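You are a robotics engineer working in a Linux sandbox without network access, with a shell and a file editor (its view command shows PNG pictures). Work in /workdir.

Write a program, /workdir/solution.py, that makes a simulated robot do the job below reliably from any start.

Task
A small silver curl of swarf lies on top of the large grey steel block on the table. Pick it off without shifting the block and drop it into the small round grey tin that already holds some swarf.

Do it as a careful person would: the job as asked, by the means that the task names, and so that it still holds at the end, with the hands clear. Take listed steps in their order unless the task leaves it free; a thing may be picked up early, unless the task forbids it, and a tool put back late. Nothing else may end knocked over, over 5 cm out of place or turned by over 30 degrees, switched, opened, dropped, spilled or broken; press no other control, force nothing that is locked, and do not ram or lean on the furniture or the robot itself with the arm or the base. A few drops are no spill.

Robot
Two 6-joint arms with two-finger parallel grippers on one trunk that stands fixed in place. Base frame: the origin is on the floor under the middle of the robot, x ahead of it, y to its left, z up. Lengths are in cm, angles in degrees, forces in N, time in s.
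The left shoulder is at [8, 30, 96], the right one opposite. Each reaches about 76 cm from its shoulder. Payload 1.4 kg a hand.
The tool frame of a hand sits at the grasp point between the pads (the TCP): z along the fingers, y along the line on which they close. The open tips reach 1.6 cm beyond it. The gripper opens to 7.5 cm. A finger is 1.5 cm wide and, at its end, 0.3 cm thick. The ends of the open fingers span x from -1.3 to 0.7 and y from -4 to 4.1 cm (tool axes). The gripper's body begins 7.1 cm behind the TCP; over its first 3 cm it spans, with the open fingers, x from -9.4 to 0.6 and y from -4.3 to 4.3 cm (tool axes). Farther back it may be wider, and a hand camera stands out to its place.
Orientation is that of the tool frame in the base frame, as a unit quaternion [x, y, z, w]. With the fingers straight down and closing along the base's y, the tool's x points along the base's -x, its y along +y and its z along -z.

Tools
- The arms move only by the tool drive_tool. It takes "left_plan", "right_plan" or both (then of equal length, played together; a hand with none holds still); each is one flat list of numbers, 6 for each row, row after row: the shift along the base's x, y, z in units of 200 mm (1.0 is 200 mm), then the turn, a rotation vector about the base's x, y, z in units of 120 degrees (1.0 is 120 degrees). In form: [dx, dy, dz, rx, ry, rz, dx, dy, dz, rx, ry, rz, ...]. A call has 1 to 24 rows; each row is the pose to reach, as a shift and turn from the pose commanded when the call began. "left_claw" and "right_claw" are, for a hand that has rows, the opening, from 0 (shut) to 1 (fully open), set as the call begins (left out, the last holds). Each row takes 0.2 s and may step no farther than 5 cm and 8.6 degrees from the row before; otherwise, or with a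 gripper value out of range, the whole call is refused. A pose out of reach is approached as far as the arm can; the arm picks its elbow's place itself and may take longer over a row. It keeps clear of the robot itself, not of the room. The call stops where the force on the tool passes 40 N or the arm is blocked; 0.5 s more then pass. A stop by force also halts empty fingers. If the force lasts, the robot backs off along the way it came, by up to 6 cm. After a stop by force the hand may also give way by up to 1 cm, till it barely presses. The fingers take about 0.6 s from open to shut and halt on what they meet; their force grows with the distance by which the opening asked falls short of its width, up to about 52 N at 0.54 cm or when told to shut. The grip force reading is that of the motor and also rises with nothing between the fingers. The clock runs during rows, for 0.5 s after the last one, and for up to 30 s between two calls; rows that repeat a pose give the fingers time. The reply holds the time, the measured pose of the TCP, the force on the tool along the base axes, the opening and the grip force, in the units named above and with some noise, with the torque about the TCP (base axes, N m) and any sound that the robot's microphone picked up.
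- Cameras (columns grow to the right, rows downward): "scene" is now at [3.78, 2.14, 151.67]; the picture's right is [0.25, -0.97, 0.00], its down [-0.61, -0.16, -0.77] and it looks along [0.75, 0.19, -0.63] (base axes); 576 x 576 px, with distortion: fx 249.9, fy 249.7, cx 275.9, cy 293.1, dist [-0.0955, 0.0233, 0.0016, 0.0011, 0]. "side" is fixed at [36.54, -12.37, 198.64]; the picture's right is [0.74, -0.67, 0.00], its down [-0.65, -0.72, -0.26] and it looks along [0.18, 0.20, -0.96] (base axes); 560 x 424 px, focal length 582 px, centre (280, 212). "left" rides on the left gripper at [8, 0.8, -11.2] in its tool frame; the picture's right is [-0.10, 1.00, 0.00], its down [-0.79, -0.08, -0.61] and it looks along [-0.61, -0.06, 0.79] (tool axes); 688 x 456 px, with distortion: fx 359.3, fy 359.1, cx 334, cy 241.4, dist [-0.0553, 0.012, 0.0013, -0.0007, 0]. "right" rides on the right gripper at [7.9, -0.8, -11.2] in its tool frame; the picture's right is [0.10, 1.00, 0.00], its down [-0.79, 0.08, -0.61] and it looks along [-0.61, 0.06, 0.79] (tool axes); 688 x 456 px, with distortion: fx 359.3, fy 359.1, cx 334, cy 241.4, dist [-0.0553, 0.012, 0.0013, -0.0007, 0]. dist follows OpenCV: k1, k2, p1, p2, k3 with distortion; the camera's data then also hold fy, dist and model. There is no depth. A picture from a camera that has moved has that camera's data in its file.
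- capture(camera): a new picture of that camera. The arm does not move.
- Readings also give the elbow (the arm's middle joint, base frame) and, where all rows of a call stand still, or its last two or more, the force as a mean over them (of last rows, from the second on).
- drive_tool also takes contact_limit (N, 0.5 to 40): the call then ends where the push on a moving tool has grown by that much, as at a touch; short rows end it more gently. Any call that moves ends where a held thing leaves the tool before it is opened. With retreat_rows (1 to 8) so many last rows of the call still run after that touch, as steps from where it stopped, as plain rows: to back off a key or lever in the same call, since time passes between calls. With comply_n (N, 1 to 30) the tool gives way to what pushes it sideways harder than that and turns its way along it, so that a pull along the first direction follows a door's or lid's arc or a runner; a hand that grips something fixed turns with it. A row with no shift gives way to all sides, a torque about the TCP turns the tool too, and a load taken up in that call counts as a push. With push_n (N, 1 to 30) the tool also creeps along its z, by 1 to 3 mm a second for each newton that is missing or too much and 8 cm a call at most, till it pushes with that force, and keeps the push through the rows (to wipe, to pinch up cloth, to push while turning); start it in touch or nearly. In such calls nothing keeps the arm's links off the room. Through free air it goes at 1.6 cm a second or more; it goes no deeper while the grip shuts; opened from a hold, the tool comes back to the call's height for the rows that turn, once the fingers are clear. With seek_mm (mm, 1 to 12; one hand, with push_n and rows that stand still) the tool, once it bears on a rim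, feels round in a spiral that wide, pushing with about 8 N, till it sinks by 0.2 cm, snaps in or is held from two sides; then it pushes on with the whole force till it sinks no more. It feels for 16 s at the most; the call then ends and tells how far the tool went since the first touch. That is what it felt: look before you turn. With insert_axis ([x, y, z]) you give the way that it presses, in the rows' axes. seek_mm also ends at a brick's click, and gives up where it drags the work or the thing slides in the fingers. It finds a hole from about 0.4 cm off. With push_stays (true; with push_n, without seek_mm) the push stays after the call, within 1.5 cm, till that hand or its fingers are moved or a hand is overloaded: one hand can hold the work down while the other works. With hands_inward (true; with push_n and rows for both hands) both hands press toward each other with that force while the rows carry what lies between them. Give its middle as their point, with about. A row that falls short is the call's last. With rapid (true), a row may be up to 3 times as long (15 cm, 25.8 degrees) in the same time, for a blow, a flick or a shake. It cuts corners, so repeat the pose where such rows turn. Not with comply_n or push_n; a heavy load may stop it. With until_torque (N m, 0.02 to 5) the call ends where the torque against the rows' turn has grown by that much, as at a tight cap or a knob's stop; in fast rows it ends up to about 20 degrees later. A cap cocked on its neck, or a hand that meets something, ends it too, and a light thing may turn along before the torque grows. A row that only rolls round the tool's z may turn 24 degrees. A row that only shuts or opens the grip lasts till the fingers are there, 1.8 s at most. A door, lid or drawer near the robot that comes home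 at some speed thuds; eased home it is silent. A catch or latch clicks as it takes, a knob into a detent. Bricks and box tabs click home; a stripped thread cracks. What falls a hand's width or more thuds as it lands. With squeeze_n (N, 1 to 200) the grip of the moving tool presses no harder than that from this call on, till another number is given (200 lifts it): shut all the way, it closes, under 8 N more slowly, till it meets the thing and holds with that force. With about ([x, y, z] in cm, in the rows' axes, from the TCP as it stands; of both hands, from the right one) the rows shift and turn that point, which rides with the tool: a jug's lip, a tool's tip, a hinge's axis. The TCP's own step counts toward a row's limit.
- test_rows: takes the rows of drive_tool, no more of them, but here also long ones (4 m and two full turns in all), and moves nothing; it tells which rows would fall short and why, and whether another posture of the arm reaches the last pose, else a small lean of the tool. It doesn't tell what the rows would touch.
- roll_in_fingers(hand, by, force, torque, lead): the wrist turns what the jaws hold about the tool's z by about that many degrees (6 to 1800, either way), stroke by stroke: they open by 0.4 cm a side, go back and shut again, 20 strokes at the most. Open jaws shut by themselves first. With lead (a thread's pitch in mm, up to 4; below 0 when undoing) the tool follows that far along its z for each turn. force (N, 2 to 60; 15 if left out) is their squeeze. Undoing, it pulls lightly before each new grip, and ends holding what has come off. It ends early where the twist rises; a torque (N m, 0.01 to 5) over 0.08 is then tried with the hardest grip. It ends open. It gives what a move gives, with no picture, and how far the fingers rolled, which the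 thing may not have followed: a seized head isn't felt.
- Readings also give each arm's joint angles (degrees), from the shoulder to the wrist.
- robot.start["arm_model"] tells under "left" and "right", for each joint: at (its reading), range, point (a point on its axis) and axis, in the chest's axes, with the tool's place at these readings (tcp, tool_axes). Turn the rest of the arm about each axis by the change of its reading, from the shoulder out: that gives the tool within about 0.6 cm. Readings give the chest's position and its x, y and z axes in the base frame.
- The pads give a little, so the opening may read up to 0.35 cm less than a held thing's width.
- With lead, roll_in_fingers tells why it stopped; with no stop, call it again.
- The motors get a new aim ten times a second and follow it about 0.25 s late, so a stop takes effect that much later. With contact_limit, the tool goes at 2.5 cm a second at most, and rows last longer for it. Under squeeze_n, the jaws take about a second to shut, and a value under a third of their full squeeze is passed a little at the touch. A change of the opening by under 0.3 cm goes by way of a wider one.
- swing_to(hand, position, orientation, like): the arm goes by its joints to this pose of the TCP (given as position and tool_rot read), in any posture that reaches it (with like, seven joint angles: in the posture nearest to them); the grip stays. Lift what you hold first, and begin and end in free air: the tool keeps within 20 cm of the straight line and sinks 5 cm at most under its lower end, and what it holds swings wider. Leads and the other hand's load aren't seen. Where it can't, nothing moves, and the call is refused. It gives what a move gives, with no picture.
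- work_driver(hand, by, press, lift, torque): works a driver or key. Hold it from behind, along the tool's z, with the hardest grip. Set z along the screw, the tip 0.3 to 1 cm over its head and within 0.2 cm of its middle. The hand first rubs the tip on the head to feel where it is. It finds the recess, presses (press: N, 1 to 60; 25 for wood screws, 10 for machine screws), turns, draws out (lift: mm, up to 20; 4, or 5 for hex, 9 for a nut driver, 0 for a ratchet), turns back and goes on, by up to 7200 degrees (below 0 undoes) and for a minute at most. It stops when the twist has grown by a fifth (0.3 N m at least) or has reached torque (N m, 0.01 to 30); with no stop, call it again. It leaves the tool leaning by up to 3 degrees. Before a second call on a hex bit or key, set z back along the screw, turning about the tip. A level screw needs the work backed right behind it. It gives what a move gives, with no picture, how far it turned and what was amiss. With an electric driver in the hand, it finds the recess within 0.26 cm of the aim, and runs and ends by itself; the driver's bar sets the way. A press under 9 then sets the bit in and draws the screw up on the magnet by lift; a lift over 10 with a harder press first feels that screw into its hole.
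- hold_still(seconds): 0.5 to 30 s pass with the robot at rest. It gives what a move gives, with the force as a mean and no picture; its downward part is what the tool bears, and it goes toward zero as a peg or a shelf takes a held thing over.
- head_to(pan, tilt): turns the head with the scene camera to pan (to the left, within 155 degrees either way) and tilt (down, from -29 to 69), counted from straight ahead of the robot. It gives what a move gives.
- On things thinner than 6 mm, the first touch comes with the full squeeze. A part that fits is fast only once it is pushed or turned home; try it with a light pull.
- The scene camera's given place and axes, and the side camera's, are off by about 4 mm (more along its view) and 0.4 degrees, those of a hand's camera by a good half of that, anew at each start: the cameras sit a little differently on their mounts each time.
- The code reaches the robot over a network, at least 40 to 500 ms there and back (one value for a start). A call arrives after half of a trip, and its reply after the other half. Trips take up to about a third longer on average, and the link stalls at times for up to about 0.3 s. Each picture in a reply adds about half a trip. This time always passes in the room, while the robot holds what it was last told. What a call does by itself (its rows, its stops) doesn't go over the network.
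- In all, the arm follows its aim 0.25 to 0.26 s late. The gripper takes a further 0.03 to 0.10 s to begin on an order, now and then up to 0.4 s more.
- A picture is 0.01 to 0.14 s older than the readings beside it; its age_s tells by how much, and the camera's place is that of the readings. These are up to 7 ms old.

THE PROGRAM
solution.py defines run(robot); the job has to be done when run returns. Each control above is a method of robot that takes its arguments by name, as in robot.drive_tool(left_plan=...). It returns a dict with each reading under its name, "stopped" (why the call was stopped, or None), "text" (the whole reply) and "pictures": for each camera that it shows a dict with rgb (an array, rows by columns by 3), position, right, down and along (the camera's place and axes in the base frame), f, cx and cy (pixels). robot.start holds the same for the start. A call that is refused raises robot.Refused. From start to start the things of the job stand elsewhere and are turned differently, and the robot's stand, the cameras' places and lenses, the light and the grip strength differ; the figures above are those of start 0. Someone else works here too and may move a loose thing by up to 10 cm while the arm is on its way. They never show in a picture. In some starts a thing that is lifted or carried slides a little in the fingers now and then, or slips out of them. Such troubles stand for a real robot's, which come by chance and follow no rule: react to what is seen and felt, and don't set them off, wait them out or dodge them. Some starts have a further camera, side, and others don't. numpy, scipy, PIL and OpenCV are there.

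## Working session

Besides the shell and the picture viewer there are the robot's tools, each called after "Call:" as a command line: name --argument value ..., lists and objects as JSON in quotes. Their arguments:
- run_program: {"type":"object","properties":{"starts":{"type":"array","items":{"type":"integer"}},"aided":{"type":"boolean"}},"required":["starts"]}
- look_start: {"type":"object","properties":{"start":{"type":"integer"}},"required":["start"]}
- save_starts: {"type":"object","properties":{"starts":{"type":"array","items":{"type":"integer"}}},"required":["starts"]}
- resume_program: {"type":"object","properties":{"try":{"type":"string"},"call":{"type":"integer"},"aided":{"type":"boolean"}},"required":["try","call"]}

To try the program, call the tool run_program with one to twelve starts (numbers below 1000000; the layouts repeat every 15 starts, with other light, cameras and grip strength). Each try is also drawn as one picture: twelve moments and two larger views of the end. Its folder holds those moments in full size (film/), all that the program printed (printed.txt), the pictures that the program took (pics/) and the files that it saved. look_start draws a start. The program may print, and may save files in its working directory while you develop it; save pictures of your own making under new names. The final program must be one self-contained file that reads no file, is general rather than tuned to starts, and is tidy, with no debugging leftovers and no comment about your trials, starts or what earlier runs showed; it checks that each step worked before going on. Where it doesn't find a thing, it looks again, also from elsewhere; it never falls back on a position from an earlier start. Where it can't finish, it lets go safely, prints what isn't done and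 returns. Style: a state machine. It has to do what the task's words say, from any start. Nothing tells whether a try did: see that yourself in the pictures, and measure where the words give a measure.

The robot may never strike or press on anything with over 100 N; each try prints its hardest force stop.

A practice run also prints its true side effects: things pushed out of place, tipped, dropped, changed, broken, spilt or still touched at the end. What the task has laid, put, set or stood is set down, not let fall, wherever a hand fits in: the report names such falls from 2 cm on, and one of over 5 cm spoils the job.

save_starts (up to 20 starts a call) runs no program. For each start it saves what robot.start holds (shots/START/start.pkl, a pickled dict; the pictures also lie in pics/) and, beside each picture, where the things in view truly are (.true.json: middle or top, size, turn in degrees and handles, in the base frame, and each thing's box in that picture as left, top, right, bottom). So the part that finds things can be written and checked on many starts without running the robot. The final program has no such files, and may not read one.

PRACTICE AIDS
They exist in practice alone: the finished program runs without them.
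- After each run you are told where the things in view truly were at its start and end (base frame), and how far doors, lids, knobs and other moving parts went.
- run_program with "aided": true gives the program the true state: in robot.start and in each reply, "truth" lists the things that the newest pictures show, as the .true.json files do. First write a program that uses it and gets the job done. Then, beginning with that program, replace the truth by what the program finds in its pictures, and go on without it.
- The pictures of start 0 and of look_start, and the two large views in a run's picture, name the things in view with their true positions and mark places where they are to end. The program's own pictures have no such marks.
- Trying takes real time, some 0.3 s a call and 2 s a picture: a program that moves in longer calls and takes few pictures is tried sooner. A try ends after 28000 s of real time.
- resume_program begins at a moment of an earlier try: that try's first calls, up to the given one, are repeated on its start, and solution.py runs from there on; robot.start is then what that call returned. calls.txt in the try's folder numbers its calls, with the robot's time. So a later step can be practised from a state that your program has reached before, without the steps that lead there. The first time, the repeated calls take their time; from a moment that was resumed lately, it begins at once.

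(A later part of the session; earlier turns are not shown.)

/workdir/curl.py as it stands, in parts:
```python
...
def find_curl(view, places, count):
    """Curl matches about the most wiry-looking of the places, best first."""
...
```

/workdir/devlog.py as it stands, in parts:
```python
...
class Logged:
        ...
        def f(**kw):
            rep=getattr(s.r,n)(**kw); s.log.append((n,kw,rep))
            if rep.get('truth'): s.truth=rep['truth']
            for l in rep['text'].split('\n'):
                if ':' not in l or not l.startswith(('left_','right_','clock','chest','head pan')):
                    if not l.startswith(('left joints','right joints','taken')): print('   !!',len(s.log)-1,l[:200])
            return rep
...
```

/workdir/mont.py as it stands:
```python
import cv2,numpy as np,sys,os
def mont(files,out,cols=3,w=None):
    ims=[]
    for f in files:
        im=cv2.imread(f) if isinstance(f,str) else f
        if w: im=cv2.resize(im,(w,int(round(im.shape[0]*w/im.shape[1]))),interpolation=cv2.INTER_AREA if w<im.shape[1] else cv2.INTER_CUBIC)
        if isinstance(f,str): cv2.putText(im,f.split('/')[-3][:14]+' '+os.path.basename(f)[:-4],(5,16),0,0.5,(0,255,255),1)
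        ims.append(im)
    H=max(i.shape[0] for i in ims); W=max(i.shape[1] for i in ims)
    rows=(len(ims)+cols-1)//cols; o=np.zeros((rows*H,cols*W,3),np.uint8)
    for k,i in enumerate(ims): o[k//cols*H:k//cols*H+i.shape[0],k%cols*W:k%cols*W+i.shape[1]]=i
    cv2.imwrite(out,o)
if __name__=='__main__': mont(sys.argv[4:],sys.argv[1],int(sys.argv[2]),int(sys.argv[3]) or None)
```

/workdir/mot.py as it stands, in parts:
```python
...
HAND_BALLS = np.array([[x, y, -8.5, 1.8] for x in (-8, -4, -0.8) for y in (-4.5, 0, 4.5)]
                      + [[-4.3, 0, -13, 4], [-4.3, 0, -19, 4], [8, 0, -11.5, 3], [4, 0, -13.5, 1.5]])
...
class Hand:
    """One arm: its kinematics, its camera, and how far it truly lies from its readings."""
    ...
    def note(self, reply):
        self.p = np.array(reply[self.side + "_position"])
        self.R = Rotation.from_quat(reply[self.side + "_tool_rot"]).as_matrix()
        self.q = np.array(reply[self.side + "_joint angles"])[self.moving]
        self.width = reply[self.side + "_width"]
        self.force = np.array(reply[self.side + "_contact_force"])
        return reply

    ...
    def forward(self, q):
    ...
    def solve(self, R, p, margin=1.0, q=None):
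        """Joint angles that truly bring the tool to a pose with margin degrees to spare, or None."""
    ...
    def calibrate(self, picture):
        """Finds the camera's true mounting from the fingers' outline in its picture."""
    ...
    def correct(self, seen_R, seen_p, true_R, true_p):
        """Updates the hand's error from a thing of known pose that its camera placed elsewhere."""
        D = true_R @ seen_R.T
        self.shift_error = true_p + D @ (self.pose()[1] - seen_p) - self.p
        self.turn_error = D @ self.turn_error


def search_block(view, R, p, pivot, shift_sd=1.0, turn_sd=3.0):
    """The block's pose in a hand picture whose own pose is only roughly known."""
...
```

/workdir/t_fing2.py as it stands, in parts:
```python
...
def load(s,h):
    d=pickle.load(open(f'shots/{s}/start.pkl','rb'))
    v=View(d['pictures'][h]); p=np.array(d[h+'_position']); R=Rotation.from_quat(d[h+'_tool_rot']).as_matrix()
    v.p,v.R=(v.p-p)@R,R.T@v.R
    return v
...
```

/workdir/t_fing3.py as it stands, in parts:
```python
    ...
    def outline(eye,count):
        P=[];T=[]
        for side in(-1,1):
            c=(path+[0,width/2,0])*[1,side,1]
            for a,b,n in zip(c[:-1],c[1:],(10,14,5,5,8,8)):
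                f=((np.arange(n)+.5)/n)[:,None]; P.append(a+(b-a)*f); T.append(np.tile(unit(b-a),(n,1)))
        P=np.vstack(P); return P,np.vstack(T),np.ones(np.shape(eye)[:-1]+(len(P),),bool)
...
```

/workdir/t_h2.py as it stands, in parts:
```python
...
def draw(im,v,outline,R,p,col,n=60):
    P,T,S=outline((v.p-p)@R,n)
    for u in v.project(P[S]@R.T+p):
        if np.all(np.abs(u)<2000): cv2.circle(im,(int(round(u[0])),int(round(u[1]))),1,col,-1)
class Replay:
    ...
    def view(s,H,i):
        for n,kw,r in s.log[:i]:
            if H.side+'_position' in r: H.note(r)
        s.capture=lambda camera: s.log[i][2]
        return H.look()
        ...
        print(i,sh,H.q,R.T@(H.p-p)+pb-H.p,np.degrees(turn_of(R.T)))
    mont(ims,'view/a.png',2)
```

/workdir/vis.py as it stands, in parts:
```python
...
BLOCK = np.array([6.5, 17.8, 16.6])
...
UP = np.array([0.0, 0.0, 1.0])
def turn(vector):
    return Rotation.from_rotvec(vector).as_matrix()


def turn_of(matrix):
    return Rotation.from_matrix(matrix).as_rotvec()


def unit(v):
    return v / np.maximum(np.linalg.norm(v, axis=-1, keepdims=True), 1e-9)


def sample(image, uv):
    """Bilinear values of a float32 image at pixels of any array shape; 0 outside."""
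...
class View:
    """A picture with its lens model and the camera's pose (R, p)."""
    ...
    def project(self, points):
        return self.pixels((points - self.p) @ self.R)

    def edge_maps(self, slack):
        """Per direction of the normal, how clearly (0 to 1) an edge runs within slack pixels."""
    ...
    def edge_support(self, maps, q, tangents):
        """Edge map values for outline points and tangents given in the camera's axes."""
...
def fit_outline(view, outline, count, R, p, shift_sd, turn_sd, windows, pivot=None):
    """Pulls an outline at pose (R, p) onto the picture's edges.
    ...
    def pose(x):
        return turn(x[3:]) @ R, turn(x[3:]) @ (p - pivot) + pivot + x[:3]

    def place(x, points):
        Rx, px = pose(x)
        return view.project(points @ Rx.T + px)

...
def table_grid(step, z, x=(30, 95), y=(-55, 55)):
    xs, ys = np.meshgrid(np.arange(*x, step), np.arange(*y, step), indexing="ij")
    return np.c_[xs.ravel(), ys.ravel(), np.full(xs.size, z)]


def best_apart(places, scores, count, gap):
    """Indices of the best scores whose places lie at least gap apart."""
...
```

```bash
cd /workdir && cat > data2.py <<'E'
from t_h2 import *
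import glob
TR={'17':(66.1,1.8,-103),'19':(56.2,-6.5,-69),'20':(67.2,-9.4,-110),'25':(39.6,7.2,-74),'27':(87.4,-5.6,-3),'29':(67.7,-3.8,-150)}
out=[]
for run in sorted(glob.glob('runs/008_*')):
    rp=Replay(run); H=Hand(rp,'left'); H.calibrate(rp.start['pictures']['left'])
    pb=np.array([t for t in rp.start['truth'] if 'block' in t['name']][0]['centre'])+[0,0,8.3]
    idx=[i for i,(n,k,r) in enumerate(rp.log) if n=='capture' and k['camera']=='left']
    for k in range(2):
        v=rp.view(H,idx[k]); f=search_block(v,np.eye(3),pb,H.pose()[1],*((1,3) if k==0 else (.6,1.2)))
        H.correct(f[0],f[1],np.eye(3),pb)
    last=[i for i,(n,k,r) in enumerate(rp.log) if n=='capture' and k['camera']=='scene'][-1]
    for i in idx:
        if i>last: out.append((run,i,rp.view(H,i).__dict__,pb,TR[run[-2:]]))
    out.append((run,-1,View(rp.log[last][2]['pictures']['scene']).__dict__,pb,TR[run[-2:]]))
pickle.dump(out,open('tableviews.pkl','wb'))
E
python3 data2.py
cat > t_curl3.py <<'E'
from t_h2 import *
import time,glob,os
CURL_RADIUS,CURL_LENGTH,CURL_TURNS,CURL_HEIGHT=0.4,2.25,3.25,0.55
LIGHT,SAT,HP,SIG=map(float,sys.argv[1:5])
exec(open('curl.py').read())
ims=[]
for r,k,d,pb,tr in pickle.load(open('tableviews.pkl','rb')):
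    v=View.__new__(View); v.__dict__=d
    c=np.array([tr[0],tr[1],90.55])
    im=cv2.resize(cv2.getRectSubPix(v.rgb[...,::-1].copy(),(120,120) if k>0 else (40,40),tuple(np.clip(v.project(c),0,700))),(240,240),interpolation=cv2.INTER_CUBIC); ims.append(im); cv2.putText(im,'%s %d'%(r[-2:],k),(3,14),0,.5,(0,0,255))
    if k<0: continue
    places=c+table_grid(.4,0,(-12,12),(-12,12))
    try: M=find_curl(v,places,10)
    except Exception as e: print(r,k,'err'); continue
    ok=[m for m in M if np.linalg.norm(m[1]-c)<3]; no=[m for m in M if np.linalg.norm(m[1]-c)>3]
    el=np.degrees(np.arcsin(unit(v.p-c)[2]))
    print(r[-8:],k,'el %2.0f d %2.0f'%(el,np.linalg.norm(v.p-c)),*(('%.2f'%ok[0][0],ok[0][1]-c,'%.0f'%((np.degrees(ok[0][2])-tr[2])%180-90)) if ok else ('none',)),'false %.2f'%no[0][0])
mont(ims,'view/a.png',8)
E
python3 t_curl3.py 0 0.4 1 0.15; python3 t_curl3.py 0.5 0.4 1 0.15
```

```text
_start17 28 el 51 d 36 0.69 [-0.82  0.25  0.  ] -2 false 0.45
_start17 30 el 51 d 27 0.71 [-0.23  0.38  0.  ] 1 false 0.43
_start19 28 el 50 d 36 0.81 [ 0.74 -0.99  0.  ] 3 false 0.41
_start19 30 el 51 d 26 0.85 [ 0.38 -0.93  0.  ] 3 false 0.38
_start19 32 el 31 d 20 none false 0.41
_start19 34 el 23 d 15 0.43 [ 0.3  -0.74  0.  ] -0 false 0.42
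_start20 28 el 45 d 36 0.78 [-0.22 -0.2   0.  ] -1 false 0.30
_start20 30 el 41 d 26 0.79 [-0.01 -0.39  0.  ] 5 false 0.34
_start20 32 el 22 d 16 none false 0.32
_start20 34 el 22 d 15 none false 0.30
_start25 28 el 58 d 36 0.59 [-1.03  0.91  0.  ] 5 false 0.31
_start25 30 el 58 d 26 0.52 [-0.84  0.56  0.  ] 8 false 0.30
_start27 27 el 32 d 37 0.63 [-1.18 -0.99  0.  ] -3 false 0.38
_start27 28 el 32 d 37 0.67 [-1.43 -0.92  0.  ] -3 false 0.38
_start27 29 el 32 d 37 0.66 [-1.43 -0.92  0.  ] -3 false 0.37
_start27 30 el 32 d 37 0.63 [-1.18 -0.99  0.  ] -3 false 0.37
_start29 28 el 48 d 36 0.72 [-0.57  0.17  0.  ] -0 false 0.32
_start29 30 el 44 d 25 0.63 [-0.12  0.23  0.  ] -3 false 0.39
_start29 32 el 16 d 18 none false 0.36
_start29 34 el 17 d 15 none false 0.33
_start17 28 el 51 d 36 0.64 [-0.84  0.06  0.  ] -2 false 0.43
_start17 30 el 51 d 27 0.67 [-0.23  0.38  0.  ] 1 false 0.42
_start19 28 el 50 d 36 0.76 [ 0.74 -0.99  0.  ] 3 false 0.40
_start19 30 el 51 d 26 0.76 [ 0.36 -0.94  0.  ] 3 false 0.37
_start19 32 el 31 d 20 none false 0.36
_start19 34 el 23 d 15 none false 0.40
_start20 28 el 45 d 36 0.76 [-0.22 -0.2   0.  ] -1 false 0.36
_start20 30 el 41 d 26 0.75 [-0.01 -0.39  0.  ] 5 false 0.27
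_start20 32 el 22 d 16 none false 0.29
_start20 34 el 22 d 15 none false 0.28
_start25 28 el 58 d 36 0.55 [-1.    0.89  0.  ] 2 false 0.29
_start25 30 el 58 d 26 0.60 [-0.73  0.55  0.  ] 2 false 0.29
_start27 27 el 32 d 37 0.61 [-1.43 -0.92  0.  ] -3 false 0.37
_start27 28 el 32 d 37 0.62 [-1.43 -0.92  0.  ] -3 false 0.38
_start27 29 el 32 d 37 0.60 [-1.43 -0.92  0.  ] -3 false 0.37
_start27 30 el 32 d 37 0.61 [-1.43 -0.92  0.  ] -3 false 0.37
_start29 28 el 48 d 36 0.70 [-0.43  0.21  0.  ] -0 false 0.38
_start29 30 el 44 d 25 0.62 [-0.12  0.23  0.  ] -0 false 0.25
_start29 32 el 16 d 18 none false 0.29
_start29 34 el 17 d 15 none false 0.23
```

View /workdir/view/a.png

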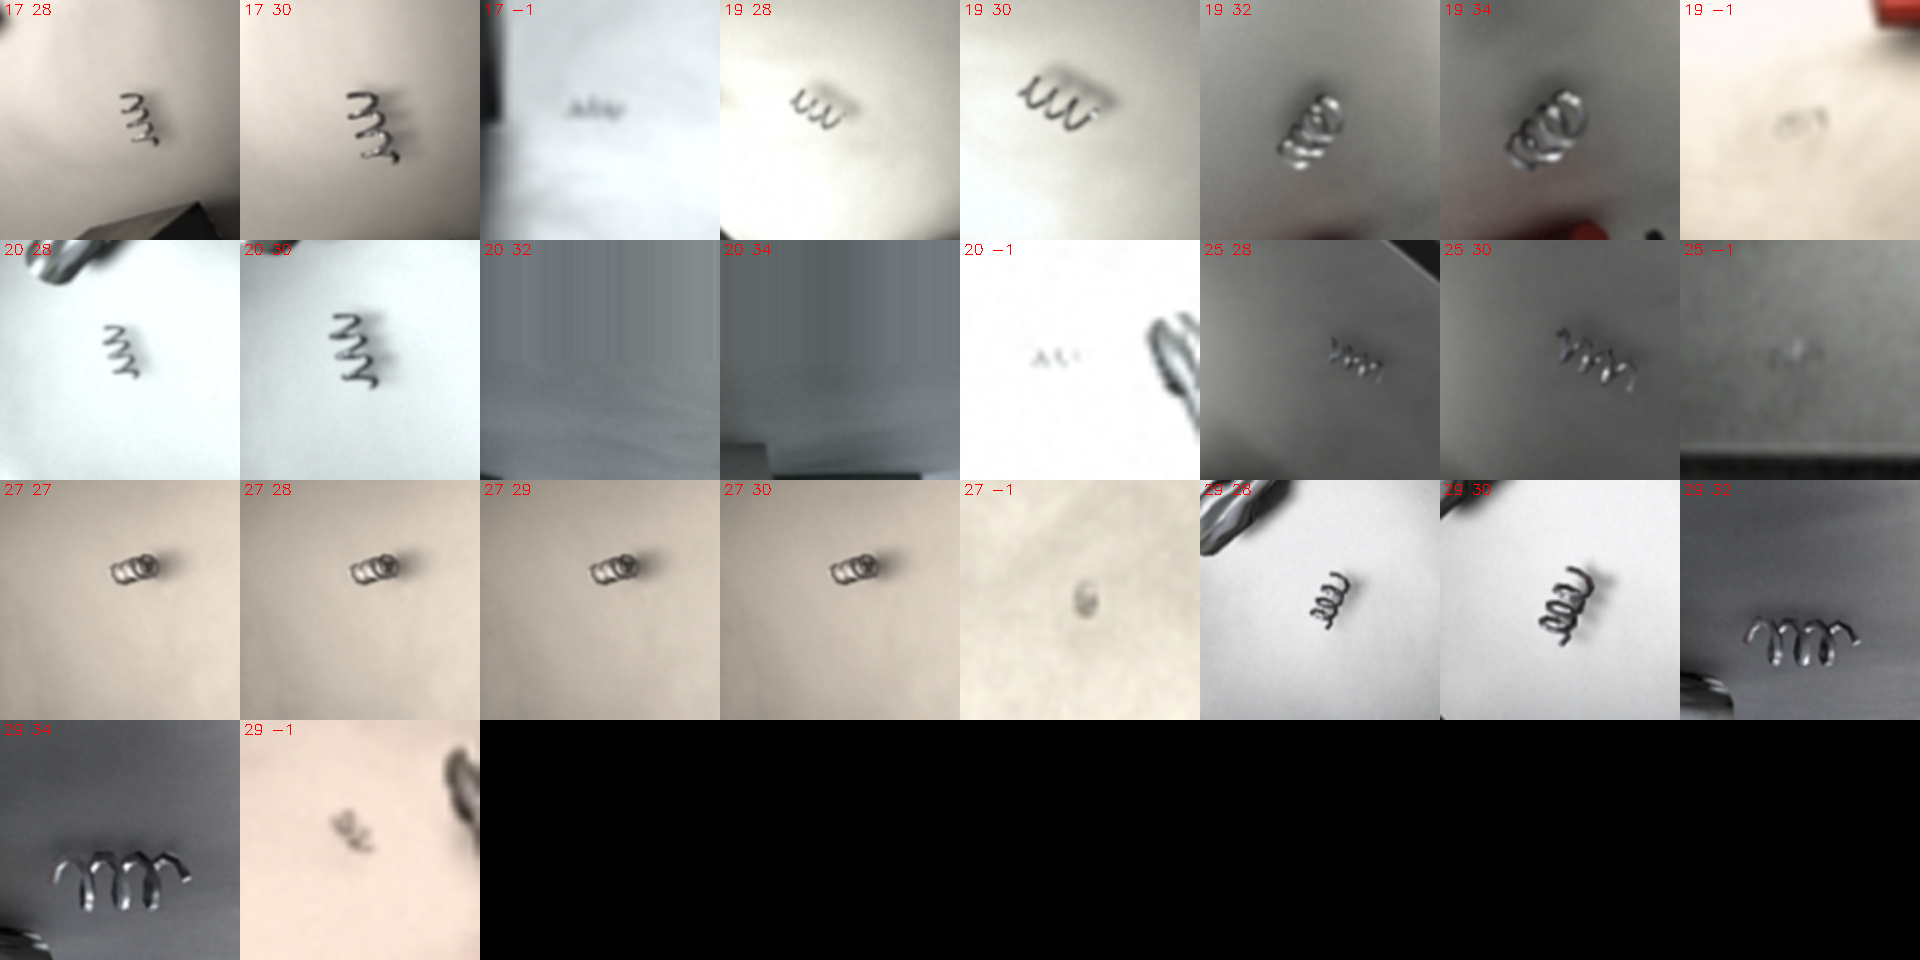

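```bash
cd /workdir && cat > curl.py <<'E'


def helix(yaw, phase):
    """The curl's wire about its middle, with its axis turned by yaw from the base's y."""
    t = np.linspace(-0.5, 0.5, 100)
    a = 2 * np.pi * CURL_TURNS * t + phase
    return np.c_[CURL_RADIUS * np.sin(a), CURL_LENGTH * t, CURL_RADIUS * np.cos(a)] @ turn(yaw * UP).T


def blur(image, sigma):
    return cv2.GaussianBlur(image.astype(np.float32), (0, 0), sigma)


def wire_maps(view, scale):
    """Thin lines darker than their ground, and thin lines of either shade; scale is in pixels per cm."""
    grey = blur(view.grey, 0.6)
    ground = cv2.medianBlur(np.uint8(np.clip((grey - 2.4) * 79 + 0.5, 0, 255)), 2 * int(0.8 * scale) + 1) / 79 + 2.4
    return [np.float32(np.tanh(m / SAT) * view.free) for m in (np.maximum(ground - grey, 0), np.abs(ground - grey))]


def match_curl(view, wires, place, radius):
    """The best match of the curl's wire within radius of a place: (score, middle, yaw)."""
    centre = view.project(place)
    J = (view.project(place + 0.1 * np.eye(3)) - centre) / 0.1
    scale = np.linalg.norm(J, 2)
    half, slack = int(1.6 * scale) + 2, np.ceil(radius * np.linalg.norm(J[:2], axis=0)).astype(int)
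    patches = [cv2.getRectSubPix(m, tuple(int(n) for n in 2 * (half + slack) + 1), tuple(centre)) for m in wires]
    patches = [patch - blur(patch, SIG * scale) for patch in patches]

    def score(yaw, phase):
        drawn = np.zeros((2 * half + 1,) * 2, np.uint8)
        cv2.polylines(drawn, [np.int32((helix(yaw, phase) @ J + half) * 16)], False, 255,
                      max(1, round(0.09 * scale)), cv2.LINE_AA, 4)
        drawn = blur(drawn, 0.6 + 0.02 * scale)
        drawn -= blur(drawn, SIG * scale)
        _, best, _, at = cv2.minMaxLoc(np.maximum(*[cv2.matchTemplate(m, drawn, cv2.TM_CCOEFF_NORMED) for m in patches]))
        return best, yaw, phase, at

    best = max(score(yaw, phase) for yaw in np.radians(np.arange(-90, 90, 12)) for phase in np.arange(6) * np.pi / 3)
    for step in (1, 0.5):
        best = max(score(best[1] + 0.1 * step * i, best[2] + 0.5 * step * j) for i in (-1, 0, 1) for j in (-1, 0, 1))
    middle = place.copy()
    for _ in range(3):
        middle[:2] += np.linalg.solve(J[:2].T, centre + best[3] - slack - view.project(middle))
    return best[0], middle, best[1]


def find_curl(view, places, count):
    """Curl matches about those of the places that show a small wiry spot, best first."""
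    places = places[sample(view.free, view.project(places)) > 0.99]
    scale = view.f[0] / np.median((places - view.p) @ view.R[:, 2])
    wires = wire_maps(view, scale)
    spot = blur(wires[1], 0.5 * scale) / (blur(wires[1], 1.6 * scale) + 0.02)
    chosen = best_apart(places, sample(spot, view.project(places)), count, 1.8)
    return sorted((match_curl(view, wires, places[i], 1.3) for i in chosen), key=lambda m: -m[0])
E
sed -i 's/places=c+table_grid(.4,0,(-12,12),(-12,12))/places=c+table_grid(.4,0,(-22,22),(-22,22)) if np.linalg.norm(v.p-c)>22 else c+table_grid(.4,0,(-4,4),(-4,4))/' t_curl3.py
python3 t_curl3.py 0 0.4 1 0.15; python3 t_curl.py 0 0.4 1 0.15;python3 t_curl3.py 0 0.4 1 0.25; python3 t_curl.py 0 0.4 1 0.25
```

```text
_start17 28 el 51 d 36 0.68 [-0.83  0.16  0.  ] -2 false 0.45
_start17 30 el 51 d 27 0.71 [-0.23  0.38  0.  ] -2 false 0.38
_start19 28 el 50 d 36 0.81 [ 0.74 -0.99  0.  ] 3 false 0.40
_start19 30 el 51 d 26 0.85 [ 0.38 -0.93  0.  ] 3 false 0.38
_start19 32 el 31 d 20 0.46 [ 0.36 -0.66  0.  ] 3 false 0.23
_start19 34 el 23 d 15 0.45 [ 0.3  -0.54  0.  ] 6 false 0.18
_start20 28 el 45 d 36 0.77 [-0.22 -0.2   0.  ] -1 false 0.46
_start20 30 el 41 d 26 0.79 [-0.01 -0.39  0.  ] 5 false 0.34
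runs/008_start20 32 err
runs/008_start20 34 err
_start25 28 el 58 d 36 0.57 [-0.98  0.87  0.  ] 5 false 0.39
_start25 30 el 58 d 26 0.60 [-0.72  0.56  0.  ] 2 false 0.40
_start27 27 el 32 d 37 0.63 [-1.51 -0.93  0.  ] -3 false 0.37
_start27 28 el 32 d 37 0.64 [-1.51 -0.93  0.  ] -3 false 0.36
_start27 29 el 32 d 37 0.61 [-1.11 -0.96  0.  ] -3 false 0.38
_start27 30 el 32 d 37 0.61 [-1.39 -0.97  0.  ] -3 false 0.38
_start29 28 el 48 d 36 0.75 [-0.49  0.18  0.  ] -0 false 0.43
_start29 30 el 44 d 25 0.65 [-0.12  0.23  0.  ] -3 false 0.40
_start29 32 el 16 d 18 0.18 [ 1.42 -1.44  0.  ] 24 false 0.51
_start29 34 el 17 d 15 0.50 [ 2.63 -0.92  0.  ] 9 false 0.36
['0', '0.4', '1', '0.15']
[0.62 0.83 0.8  0.57 0.81 0.8  0.6  0.8  0.81 0.77 0.74 0.75 0.67 0.75]
[0.42 0.33 0.32 0.39 0.38 0.36 0.37 0.36 0.36 0.36 0.38 0.34 0.41 0.34]
_start17 28 el 51 d 36 0.69 [-0.88  0.08  0.  ] -2 false 0.46
_start17 30 el 51 d 27 0.74 [-0.23  0.38  0.  ] -2 false 0.45
_start19 28 el 50 d 36 0.80 [ 0.74 -0.99  0.  ] 3 false 0.47
_start19 30 el 51 d 26 0.86 [ 0.38 -0.93  0.  ] 3 false 0.44
_start19 32 el 31 d 20 0.50 [ 0.32 -0.7   0.  ] 6 false 0.24
_start19 34 el 23 d 15 0.48 [ 0.22 -0.47  0.  ] 6 false 0.23
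_start20 28 el 45 d 36 0.79 [-0.29 -0.28  0.  ] 2 false 0.44
_start20 30 el 41 d 26 0.80 [-0.01 -0.39  0.  ] 5 false 0.35
runs/008_start20 32 err
runs/008_start20 34 err
_start25 28 el 58 d 36 0.59 [-1.04  0.93  0.  ] 5 false 0.45
_start25 30 el 58 d 26 0.63 [-0.68  0.52  0.  ] 2 false 0.42
_start27 27 el 32 d 37 0.65 [-1.51 -0.93  0.  ] -3 false 0.37
_start27 28 el 32 d 37 0.66 [-1.51 -0.93  0.  ] -3 false 0.37
_start27 29 el 32 d 37 0.64 [-1.51 -0.93  0.  ] -3 false 0.41
_start27 30 el 32 d 37 0.64 [-1.51 -0.93  0.  ] -3 false 0.38
_start29 28 el 48 d 36 0.75 [-0.49  0.18  0.  ] -3 false 0.45
_start29 30 el 44 d 25 0.67 [-0.17  0.17  0.  ] -3 false 0.44
_start29 32 el 16 d 18 0.21 [ 1.42 -1.44  0.  ] 21 false 0.60
_start29 34 el 17 d 15 0.54 [ 1.95 -1.24  0.  ] 9 false 0.38
['0', '0.4', '1', '0.25']
[0.64 0.84 0.82 0.58 0.83 0.81 0.61 0.81 0.82 0.79 0.76 0.75 0.68 0.76]
[0.42 0.37 0.35 0.47 0.41 0.39 0.42 0.4  0.43 0.39 0.4  0.42 0.4  0.39]
numpy/_core/fromnumeric.py:3860: RuntimeWarning: Mean of empty slice.
  return _methods._mean(a, axis=axis, dtype=dtype,
numpy/_core/_methods.py:144: RuntimeWarning: invalid value encountered in scalar divide
  ret = ret.dtype.type(ret / rcount)
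numpy/_core/fromnumeric.py:3860: RuntimeWarning: Mean of empty slice.
  return _methods._mean(a, axis=axis, dtype=dtype,
numpy/_core/_methods.py:144: RuntimeWarning: invalid value encountered in scalar divide
  ret = ret.dtype.type(ret / rcount)
```

```bash
cd /workdir && cat > t_clear.py <<'E'
from t_h2 import *
import glob
def box(P,pb):
    d=np.abs(P-(pb-[0,0,8.3]))-BLOCK/2
    return np.linalg.norm(np.maximum(d,0),axis=-1)+np.minimum(d.max(-1),0)
for n,run in enumerate(sorted(glob.glob('runs/008_*'))):
    rp=Replay(run); H=Hand(rp,'left'); H.calibrate(rp.start['pictures']['left'])
    if n==0:
        print(H.at,H.low,H.high); print(H.points); print(H.axes); print(H.tcp,H.tool)
        print('in tool', (H.points-H.tcp)@H.tool)
    pb=np.array([t for t in rp.start['truth'] if 'block' in t['name']][0]['centre'])+[0,0,8.3]
    idx=[i for i,(n,k,r) in enumerate(rp.log) if n=='capture' and k['camera']=='left']
    for k in range(2):
        v=rp.view(H,idx[k]); f=search_block(v,np.eye(3),pb,H.pose()[1],*((1,3) if k==0 else (.6,1.2)))
        H.correct(f[0],f[1],np.eye(3),pb)
    for i,(n,k,r) in enumerate(rp.log):
        if n=='drive_tool' and i>24:
            H.note(r); R,p,pts,ax=H.forward(H.q)
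            T=lambda P:(P-p)@H.turn_error.T+p+H.shift_error
            fore=np.linspace(pts[2],pts[3],12); 
            Rr,pp=H.pose()
            print(run[-2:],i,'fore axis %.1f'%box(T(fore),pb).min(),box(T(fore),pb).argmin(),'j4 %.1f j5 %.1f j6 %.1f'%tuple(box(T(pts[3:]),pb)),'balls %.1f'%(box(HAND_BALLS[:,:3]@Rr.T+pp,pb)-HAND_BALLS[:,3]).min(),[l for l in r['text'].split('\n') if 'leant' in l or 'blocked' in l])
E
python3 t_clear.py | cut -c1-200
```

```text
[ -0.27   7.82 118.13  53.46  90.29  -0.26] [-148.  -88.   16.  -88.    2. -118.] [173. 118. 175.  88. 178. 118.]
[[  6.    30.01  91.9 ]
 [  8.    30.02  95.99]
 [ 11.59  30.03 122.14]
 [ 34.95  30.14 112.62]
 [ 38.97  30.17 105.26]
 [ 35.06  30.16 101.69]]
[[ 0.    0.   -1.  ]
 [-0.    1.    0.  ]
 [-0.    1.    0.  ]
 [-0.    1.    0.  ]
 [ 1.    0.    0.01]
 [-0.01 -0.01  1.  ]]
[30.79 30.23 88.54] [[-1.   -0.    0.01]
 [-0.    1.    0.01]
 [-0.01  0.01 -1.  ]]
in tool [[ 24.76  -0.2   -3.61]
 [ 22.71  -0.17  -7.68]
 [ 18.86  -0.02 -33.79]
 [ -4.41   0.03 -24.04]
 [ -8.35   0.02 -16.64]
 [ -4.4   -0.   -13.11]]
17 26 fore axis 37.9 11 j4 37.9 j5 33.1 j6 28.4 balls 19.8 []
17 27 fore axis 29.0 11 j4 29.0 j5 23.2 j6 19.3 balls 10.8 []
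17 29 fore axis 19.4 11 j4 19.4 j5 13.5 j6 9.6 balls 2.0 []
19 26 fore axis 35.1 11 j4 35.1 j5 30.8 j6 26.3 balls 17.3 []
19 27 fore axis 27.9 11 j4 27.9 j5 22.4 j6 18.9 balls 10.2 []
19 29 fore axis 18.8 11 j4 18.8 j5 13.2 j6 9.6 balls 1.6 []
19 31 fore axis 19.0 11 j4 19.0 j5 12.7 j6 9.7 balls 1.8 []
19 33 fore axis 15.1 11 j4 15.1 j5 9.1 j6 7.4 balls 0.3 []
20 26 fore axis 23.8 11 j4 23.8 j5 23.3 j6 18.3 balls 3.7 []
20 27 fore axis 16.2 10 j4 16.3 j5 16.1 j6 11.1 balls 3.3 []
20 29 fore axis 6.6 10 j4 6.7 j5 8.4 j6 5.0 balls 0.9 []
20 31 fore axis 5.2 11 j4 5.2 j5 7.2 j6 4.7 balls -0.3 ['the left wrist leant on something, up to 15 N', 'stopped in row 15 (left hand): the arm was blocked (hand on something outside); the commanded 
20 33 fore axis 4.6 10 j4 4.7 j5 7.3 j6 5.7 balls -0.7 ['the left forearm leant on something, up to 13 N']
25 26 fore axis 53.0 11 j4 53.0 j5 47.2 j6 43.4 balls 35.0 []
25 27 fore axis 43.4 11 j4 43.4 j5 36.4 j6 34.8 balls 27.1 []
25 29 fore axis 34.9 11 j4 34.9 j5 27.4 j6 26.9 balls 18.8 []
27 26 fore axis 4.7 9 j4 5.1 j5 10.4 j6 9.2 balls 2.2 ['the left forearm leant on something, up to 8 N']
29 26 fore axis 25.7 11 j4 25.7 j5 24.0 j6 18.7 balls 6.2 []
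29 27 fore axis 18.4 11 j4 18.4 j5 17.3 j6 12.3 balls 4.3 []
29 29 fore axis 8.0 11 j4 8.0 j5 8.2 j6 3.6 balls -0.5 ['the left wrist leant on something, up to 4 N']
29 31 fore axis 6.3 11 j4 6.3 j5 7.1 j6 4.6 balls -0.6 ['the left wrist leant on something, up to 9 N']
29 33 fore axis 5.3 11 j4 5.3 j5 7.1 j6 5.4 balls -0.1 ['the left forearm leant on something, up to 9 N']
```

```bash
cd /workdir && ls runs/008_start29 runs/008_start29/film && python3 - <<'E'
import glob,cv2
from mont import mont
fs=sorted(glob.glob('runs/008_start29/film/*.png'))
mont([cv2.imread(fs[i]) for i in (3,5,-3,-1)],'view/a.png',2)
E
```

```text
runs/008_start29:
calls.txt
film
film.png
log.pkl
out.txt
pics
printed.txt
solution.py

runs/008_start29/film:
00_0s.png
01_1s.png
02_8s.png
03_15s.png
04_20s.png
05_27s.png
06_32s.png
07_33s.png
08_41s.png
09_54s.png
10_62s.png
11_65s.png
```

View /workdir/view/a.png

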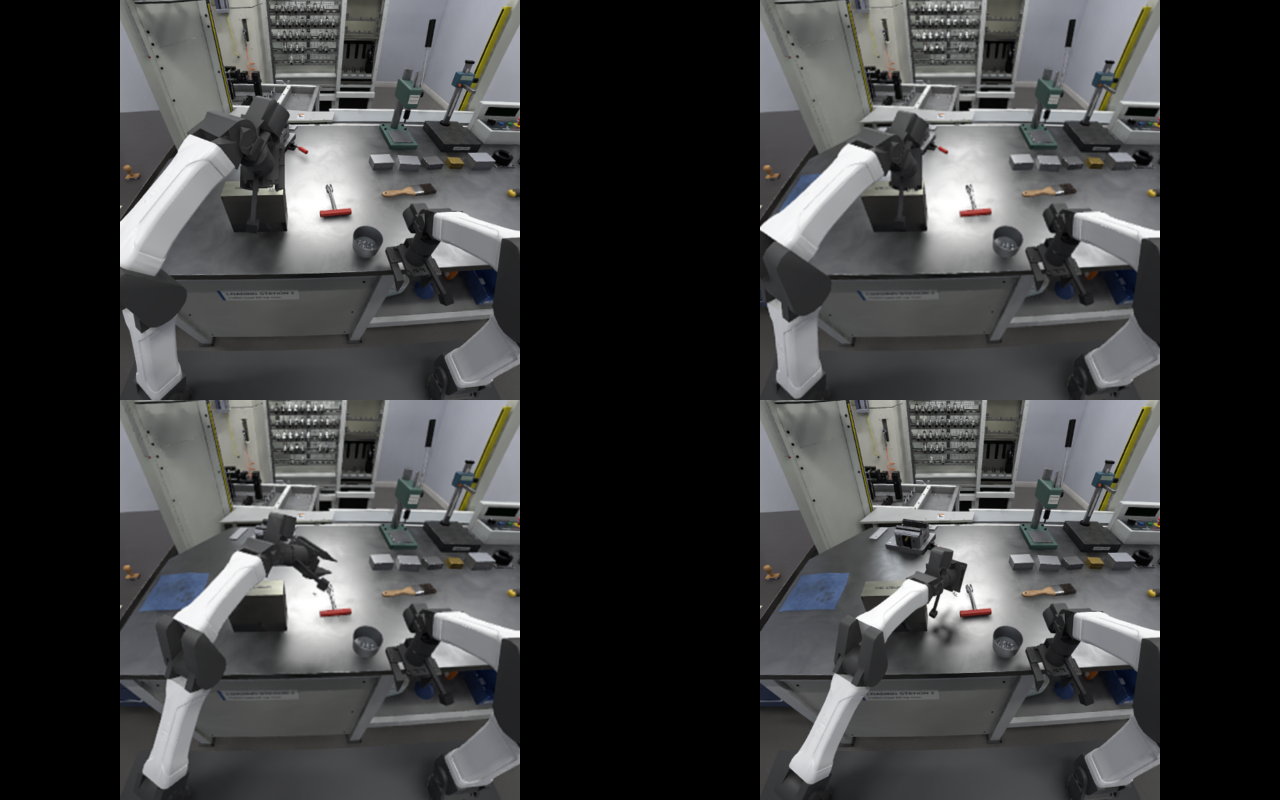

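```bash
cd /workdir && cat > data3.py <<'E'
from t_h2 import *
import glob
out=[]
for run in sorted(glob.glob('runs/00[67]_*')):
    rp=Replay(run); H=Hand(rp,'left'); H.calibrate(rp.start['pictures']['left'])
    pb=np.array([t for t in rp.start['truth'] if 'block' in t['name']][0]['centre'])+[0,0,8.3]
    tin=np.array([t for t in rp.start['truth'] if 'tin' in t['name']][0]['centre'])+[0,0,2.5]
    idx=[i for i,(n,k,r) in enumerate(rp.log) if n=='capture' and k['camera']=='left']
    for k in range(2):
        v=rp.view(H,idx[k]); f=search_block(v,np.eye(3),pb,H.pose()[1],*((1,3) if k==0 else (.6,1.2)))
        H.correct(f[0],f[1],np.eye(3),pb)
    for k,i in enumerate(idx[-5:]): out.append((run,k,rp.view(H,i).__dict__,H.pose(),tin))
pickle.dump(out,open('tinviews.pkl','wb'))
E
python3 data3.py
cat > t_tin.py <<'E'
from t_h2 import *
import time
def search(view, outline, R, p, pivot, shift_sd, turn_sd):
    points, tangents, seen = outline((view.p - p) @ R, 24)
    points, tangents = points[seen] @ R.T + p, tangents[seen] @ R.T
    guesses = np.random.default_rng(0).normal(size=(12000, 6)) * np.repeat([shift_sd, np.radians(turn_sd)], 3)
    turns = turn(guesses[:, 3:]).transpose(0, 2, 1)
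    q = ((points - pivot) @ turns + pivot + guesses[:, None, :3] - view.p) @ view.R
    scores = view.edge_support(view.edge_maps(5), q.astype(np.float32), tangents @ turns @ view.R).mean(1)
    fits = [fit_outline(view, outline, 60, turns[i].T @ R, (p - pivot) @ turns[i] + pivot + guesses[i, :3],
                        shift_sd, turn_sd, (10, 7, 5, 3, 2, 2), pivot)
            for i in best_apart(guesses * np.repeat([1, 20], 3), scores, 6, 1.0)]
    return max(fits, key=lambda fit: fit[2] - 0.01 * (np.degrees(np.linalg.norm(turn_of(fit[0] @ R.T))) / turn_sd) ** 2)
ims=[]
for r,k,d,(R,p),tin in pickle.load(open('tinviews.pkl','rb')):
    v=View.__new__(View); v.__dict__=d
    if k not in map(int,sys.argv[1].split(',')): continue
    f=search(v,tin_outline,np.eye(3),tin,p,1.5,1.5)
    g=search(v,tin_outline,np.eye(3),tin+[0,9,0],p,1.5,1.5)
    print(r[-7:],k,'pitch %.0f'%np.degrees(np.arcsin(-R[2,2])),'%.2f'%f[2],f[1]-tin,np.degrees(turn_of(f[0])),'off %.2f'%g[2],g[1]-tin)
    im=v.rgb[...,::-1].copy(); draw(im,v,tin_outline,f[0],f[1],(0,255,0),40); ims.append(im)
mont(ims,'view/a.png',4,480)
E
python3 t_tin.py 1,2; python3 t_tin.py 0
```

```text
_start5 1 pitch 56 0.77 [-0.36  0.13  0.51] [-0.07  0.42 -1.47] off 0.39 [-0.1   2.35  0.57]
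_start5 2 pitch 56 0.67 [ 0.31 -0.55  0.13] [-0.13 -0.64  0.26] off 0.67 [-0.18  8.11  3.97]
_start7 1 pitch 49 0.78 [ 0.28 -0.22 -0.05] [ 0.65 -0.77  0.45] off 0.46 [-1.36  9.08  4.33]
_start7 2 pitch 48 0.75 [ 0.59 -0.37 -0.1 ] [ 0.12 -0.34 -0.8 ] off 0.54 [1.41 9.38 3.37]
_start0 1 pitch 44 0.75 [-0.01 -0.82 -0.13] [-0.4  -1.37 -2.57] off 0.57 [0.53 7.68 3.78]
_start0 2 pitch 44 0.71 [ 0.18 -0.57 -0.02] [-0.96 -1.48  0.83] off 0.52 [0.1  4.27 0.94]
_start1 1 pitch 50 0.83 [ 0.14 -0.32  0.51] [ 0.16  0.95 -0.82] off 0.50 [0.69 6.94 4.58]
_start1 2 pitch 50 0.68 [ 0.32 -0.33  0.63] [-0.84  0.94 -2.5 ] off 0.62 [ 3.93 10.5   3.45]
start10 1 pitch 36 0.82 [-0.47  0.29  0.66] [-0.13  0.96 -2.59] off 0.44 [-1.48  5.15  1.35]
start10 2 pitch 35 0.73 [ 0.01 -0.27  0.59] [-1.31 -0.18 -1.8 ] off 0.59 [-3.03  6.34  0.51]
start11 1 pitch 37 0.94 [-0.43  0.39  0.61] [-0.07  1.39  1.57] off 0.66 [0.45 8.22 2.05]
start11 2 pitch 37 0.82 [ 0.35 -0.07  0.44] [ 0.68  2.18 -0.41] off 0.72 [-3.3  4.8  0.7]
start12 1 pitch 62 0.70 [-0.15 -0.18  0.55] [ 0.61  2.82 -1.88] off 0.38 [0.66 4.35 0.89]
start12 2 pitch 61 0.68 [ 0.16 -0.64  0.31] [0.07 1.48 2.62] off 0.47 [2.87 6.81 3.8 ]
start13 1 pitch 61 0.76 [-0.1  -0.62 -0.29] [-1.58  0.94 -0.05] off 0.33 [-0.67  6.5   3.75]
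start13 2 pitch 60 0.74 [ 0.13 -0.34 -0.23] [-1.35  1.33 -2.06] off 0.45 [0.99 5.06 4.  ]
_start2 1 pitch 42 0.79 [-0.3  -0.54 -0.08] [-0.68  0.49 -0.32] off 0.60 [-0.29  6.93  2.45]
_start2 2 pitch 43 0.76 [ 0.07 -0.47 -0.14] [-1.42  0.64 -0.3 ] off 0.50 [0.17 5.43 0.92]
_start3 1 pitch 46 0.86 [ 0.3  -0.81 -0.02] [-1.17  1.86  0.64] off 0.58 [-0.47  6.49  3.61]
_start3 2 pitch 47 0.73 [ 0.53 -1.09 -0.1 ] [-1.54  1.2   2.2 ] off 0.52 [-0.24  5.47  0.83]
_start4 1 pitch 26 0.87 [ 0.52 -0.59  0.47] [-0.82 -0.82  1.13] off 0.72 [0.08 2.27 0.36]
_start4 2 pitch 26 0.43 [ 0.12 -0.52  0.55] [-1.38 -1.97 -0.64] off 0.65 [3.05 8.75 2.85]
_start6 1 pitch 60 0.67 [ 0.19 -0.51 -0.14] [-0.73  1.32  1.4 ] off 0.36 [3.1  8.65 3.51]
_start6 2 pitch 60 0.67 [ 0.53 -0.79 -0.28] [-1.44 -0.23  0.42] off 0.34 [1.46 8.87 3.81]
_start8 1 pitch 62 0.61 [-0.03 -0.45  0.35] [ 0.31 -1.37 -0.16] off 0.44 [-0.06  2.24  0.39]
_start8 2 pitch 61 0.66 [ 0.25 -0.56  0.45] [-1.2  -0.23  0.51] off 0.55 [-0.65  6.97  3.9 ]
_start9 1 pitch 38 0.71 [ 0.01 -0.17  0.81] [ 0.4   4.14 -0.75] off 0.87 [2.72 7.51 0.53]
_start9 2 pitch 37 0.48 [0.   0.02 0.99] [-2.24  1.91 -1.24] off 0.71 [ 1.95  9.8  -0.87]
_start5 0 pitch 56 0.89 [-0.47  0.06  0.46] [ 0.63  0.37 -0.7 ] off 0.43 [-0.19  2.38  0.61]
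_start7 0 pitch 48 0.90 [-0.15 -0.13 -0.01] [ 1.31 -0.55 -1.77] off 0.38 [0.97 5.   4.09]
_start0 0 pitch 44 0.85 [-0.39 -0.47 -0.03] [ 1.98 -1.26  0.26] off 0.35 [1.49 7.07 3.27]
_start1 0 pitch 49 0.82 [ 0.14 -0.4   0.4 ] [-0.23  0.79 -1.69] off 0.47 [2.07 7.47 7.49]
start10 0 pitch 36 0.86 [-0.51  0.12  0.48] [-0.17  1.28 -0.05] off 0.47 [2.21 7.08 4.08]
start11 0 pitch 38 0.88 [-0.4  -0.16  0.39] [0.78 1.35 0.89] off 0.58 [1.26 7.31 5.24]
start12 0 pitch 62 0.77 [-0.41 -0.01  0.46] [0.82 0.77 1.48] off 0.46 [-0.8   5.59  1.58]
start13 0 pitch 60 0.83 [-0.49 -0.42 -0.06] [-1.49  1.84 -0.58] off 0.34 [-0.13  2.46  0.5 ]
_start2 0 pitch 42 0.85 [-0.75 -0.48 -0.01] [-0.45  1.37  0.96] off 0.50 [0.75 7.67 5.44]
_start3 0 pitch 46 0.82 [-0.05 -0.8  -0.03] [ 0.17  2.46 -0.91] off 0.38 [-0.52  8.8   6.02]
_start4 0 pitch 25 0.94 [ 0.1  -0.62  0.48] [-1.27 -1.22  1.6 ] off 0.70 [-0.31  8.1   3.4 ]
_start6 0 pitch 61 0.82 [-0.3  -0.58 -0.02] [-0.8   1.48 -0.31] off 0.39 [ 2.76 10.56 -0.28]
_start8 0 pitch 61 0.80 [-0.45 -0.01  0.58] [ 0.83  1.43 -2.98] off 0.50 [0.25 4.11 1.  ]
_start9 0 pitch 37 0.84 [-0.89  0.21  0.8 ] [0.32 4.69 1.63] off 0.59 [1.75 6.8  2.92]
```

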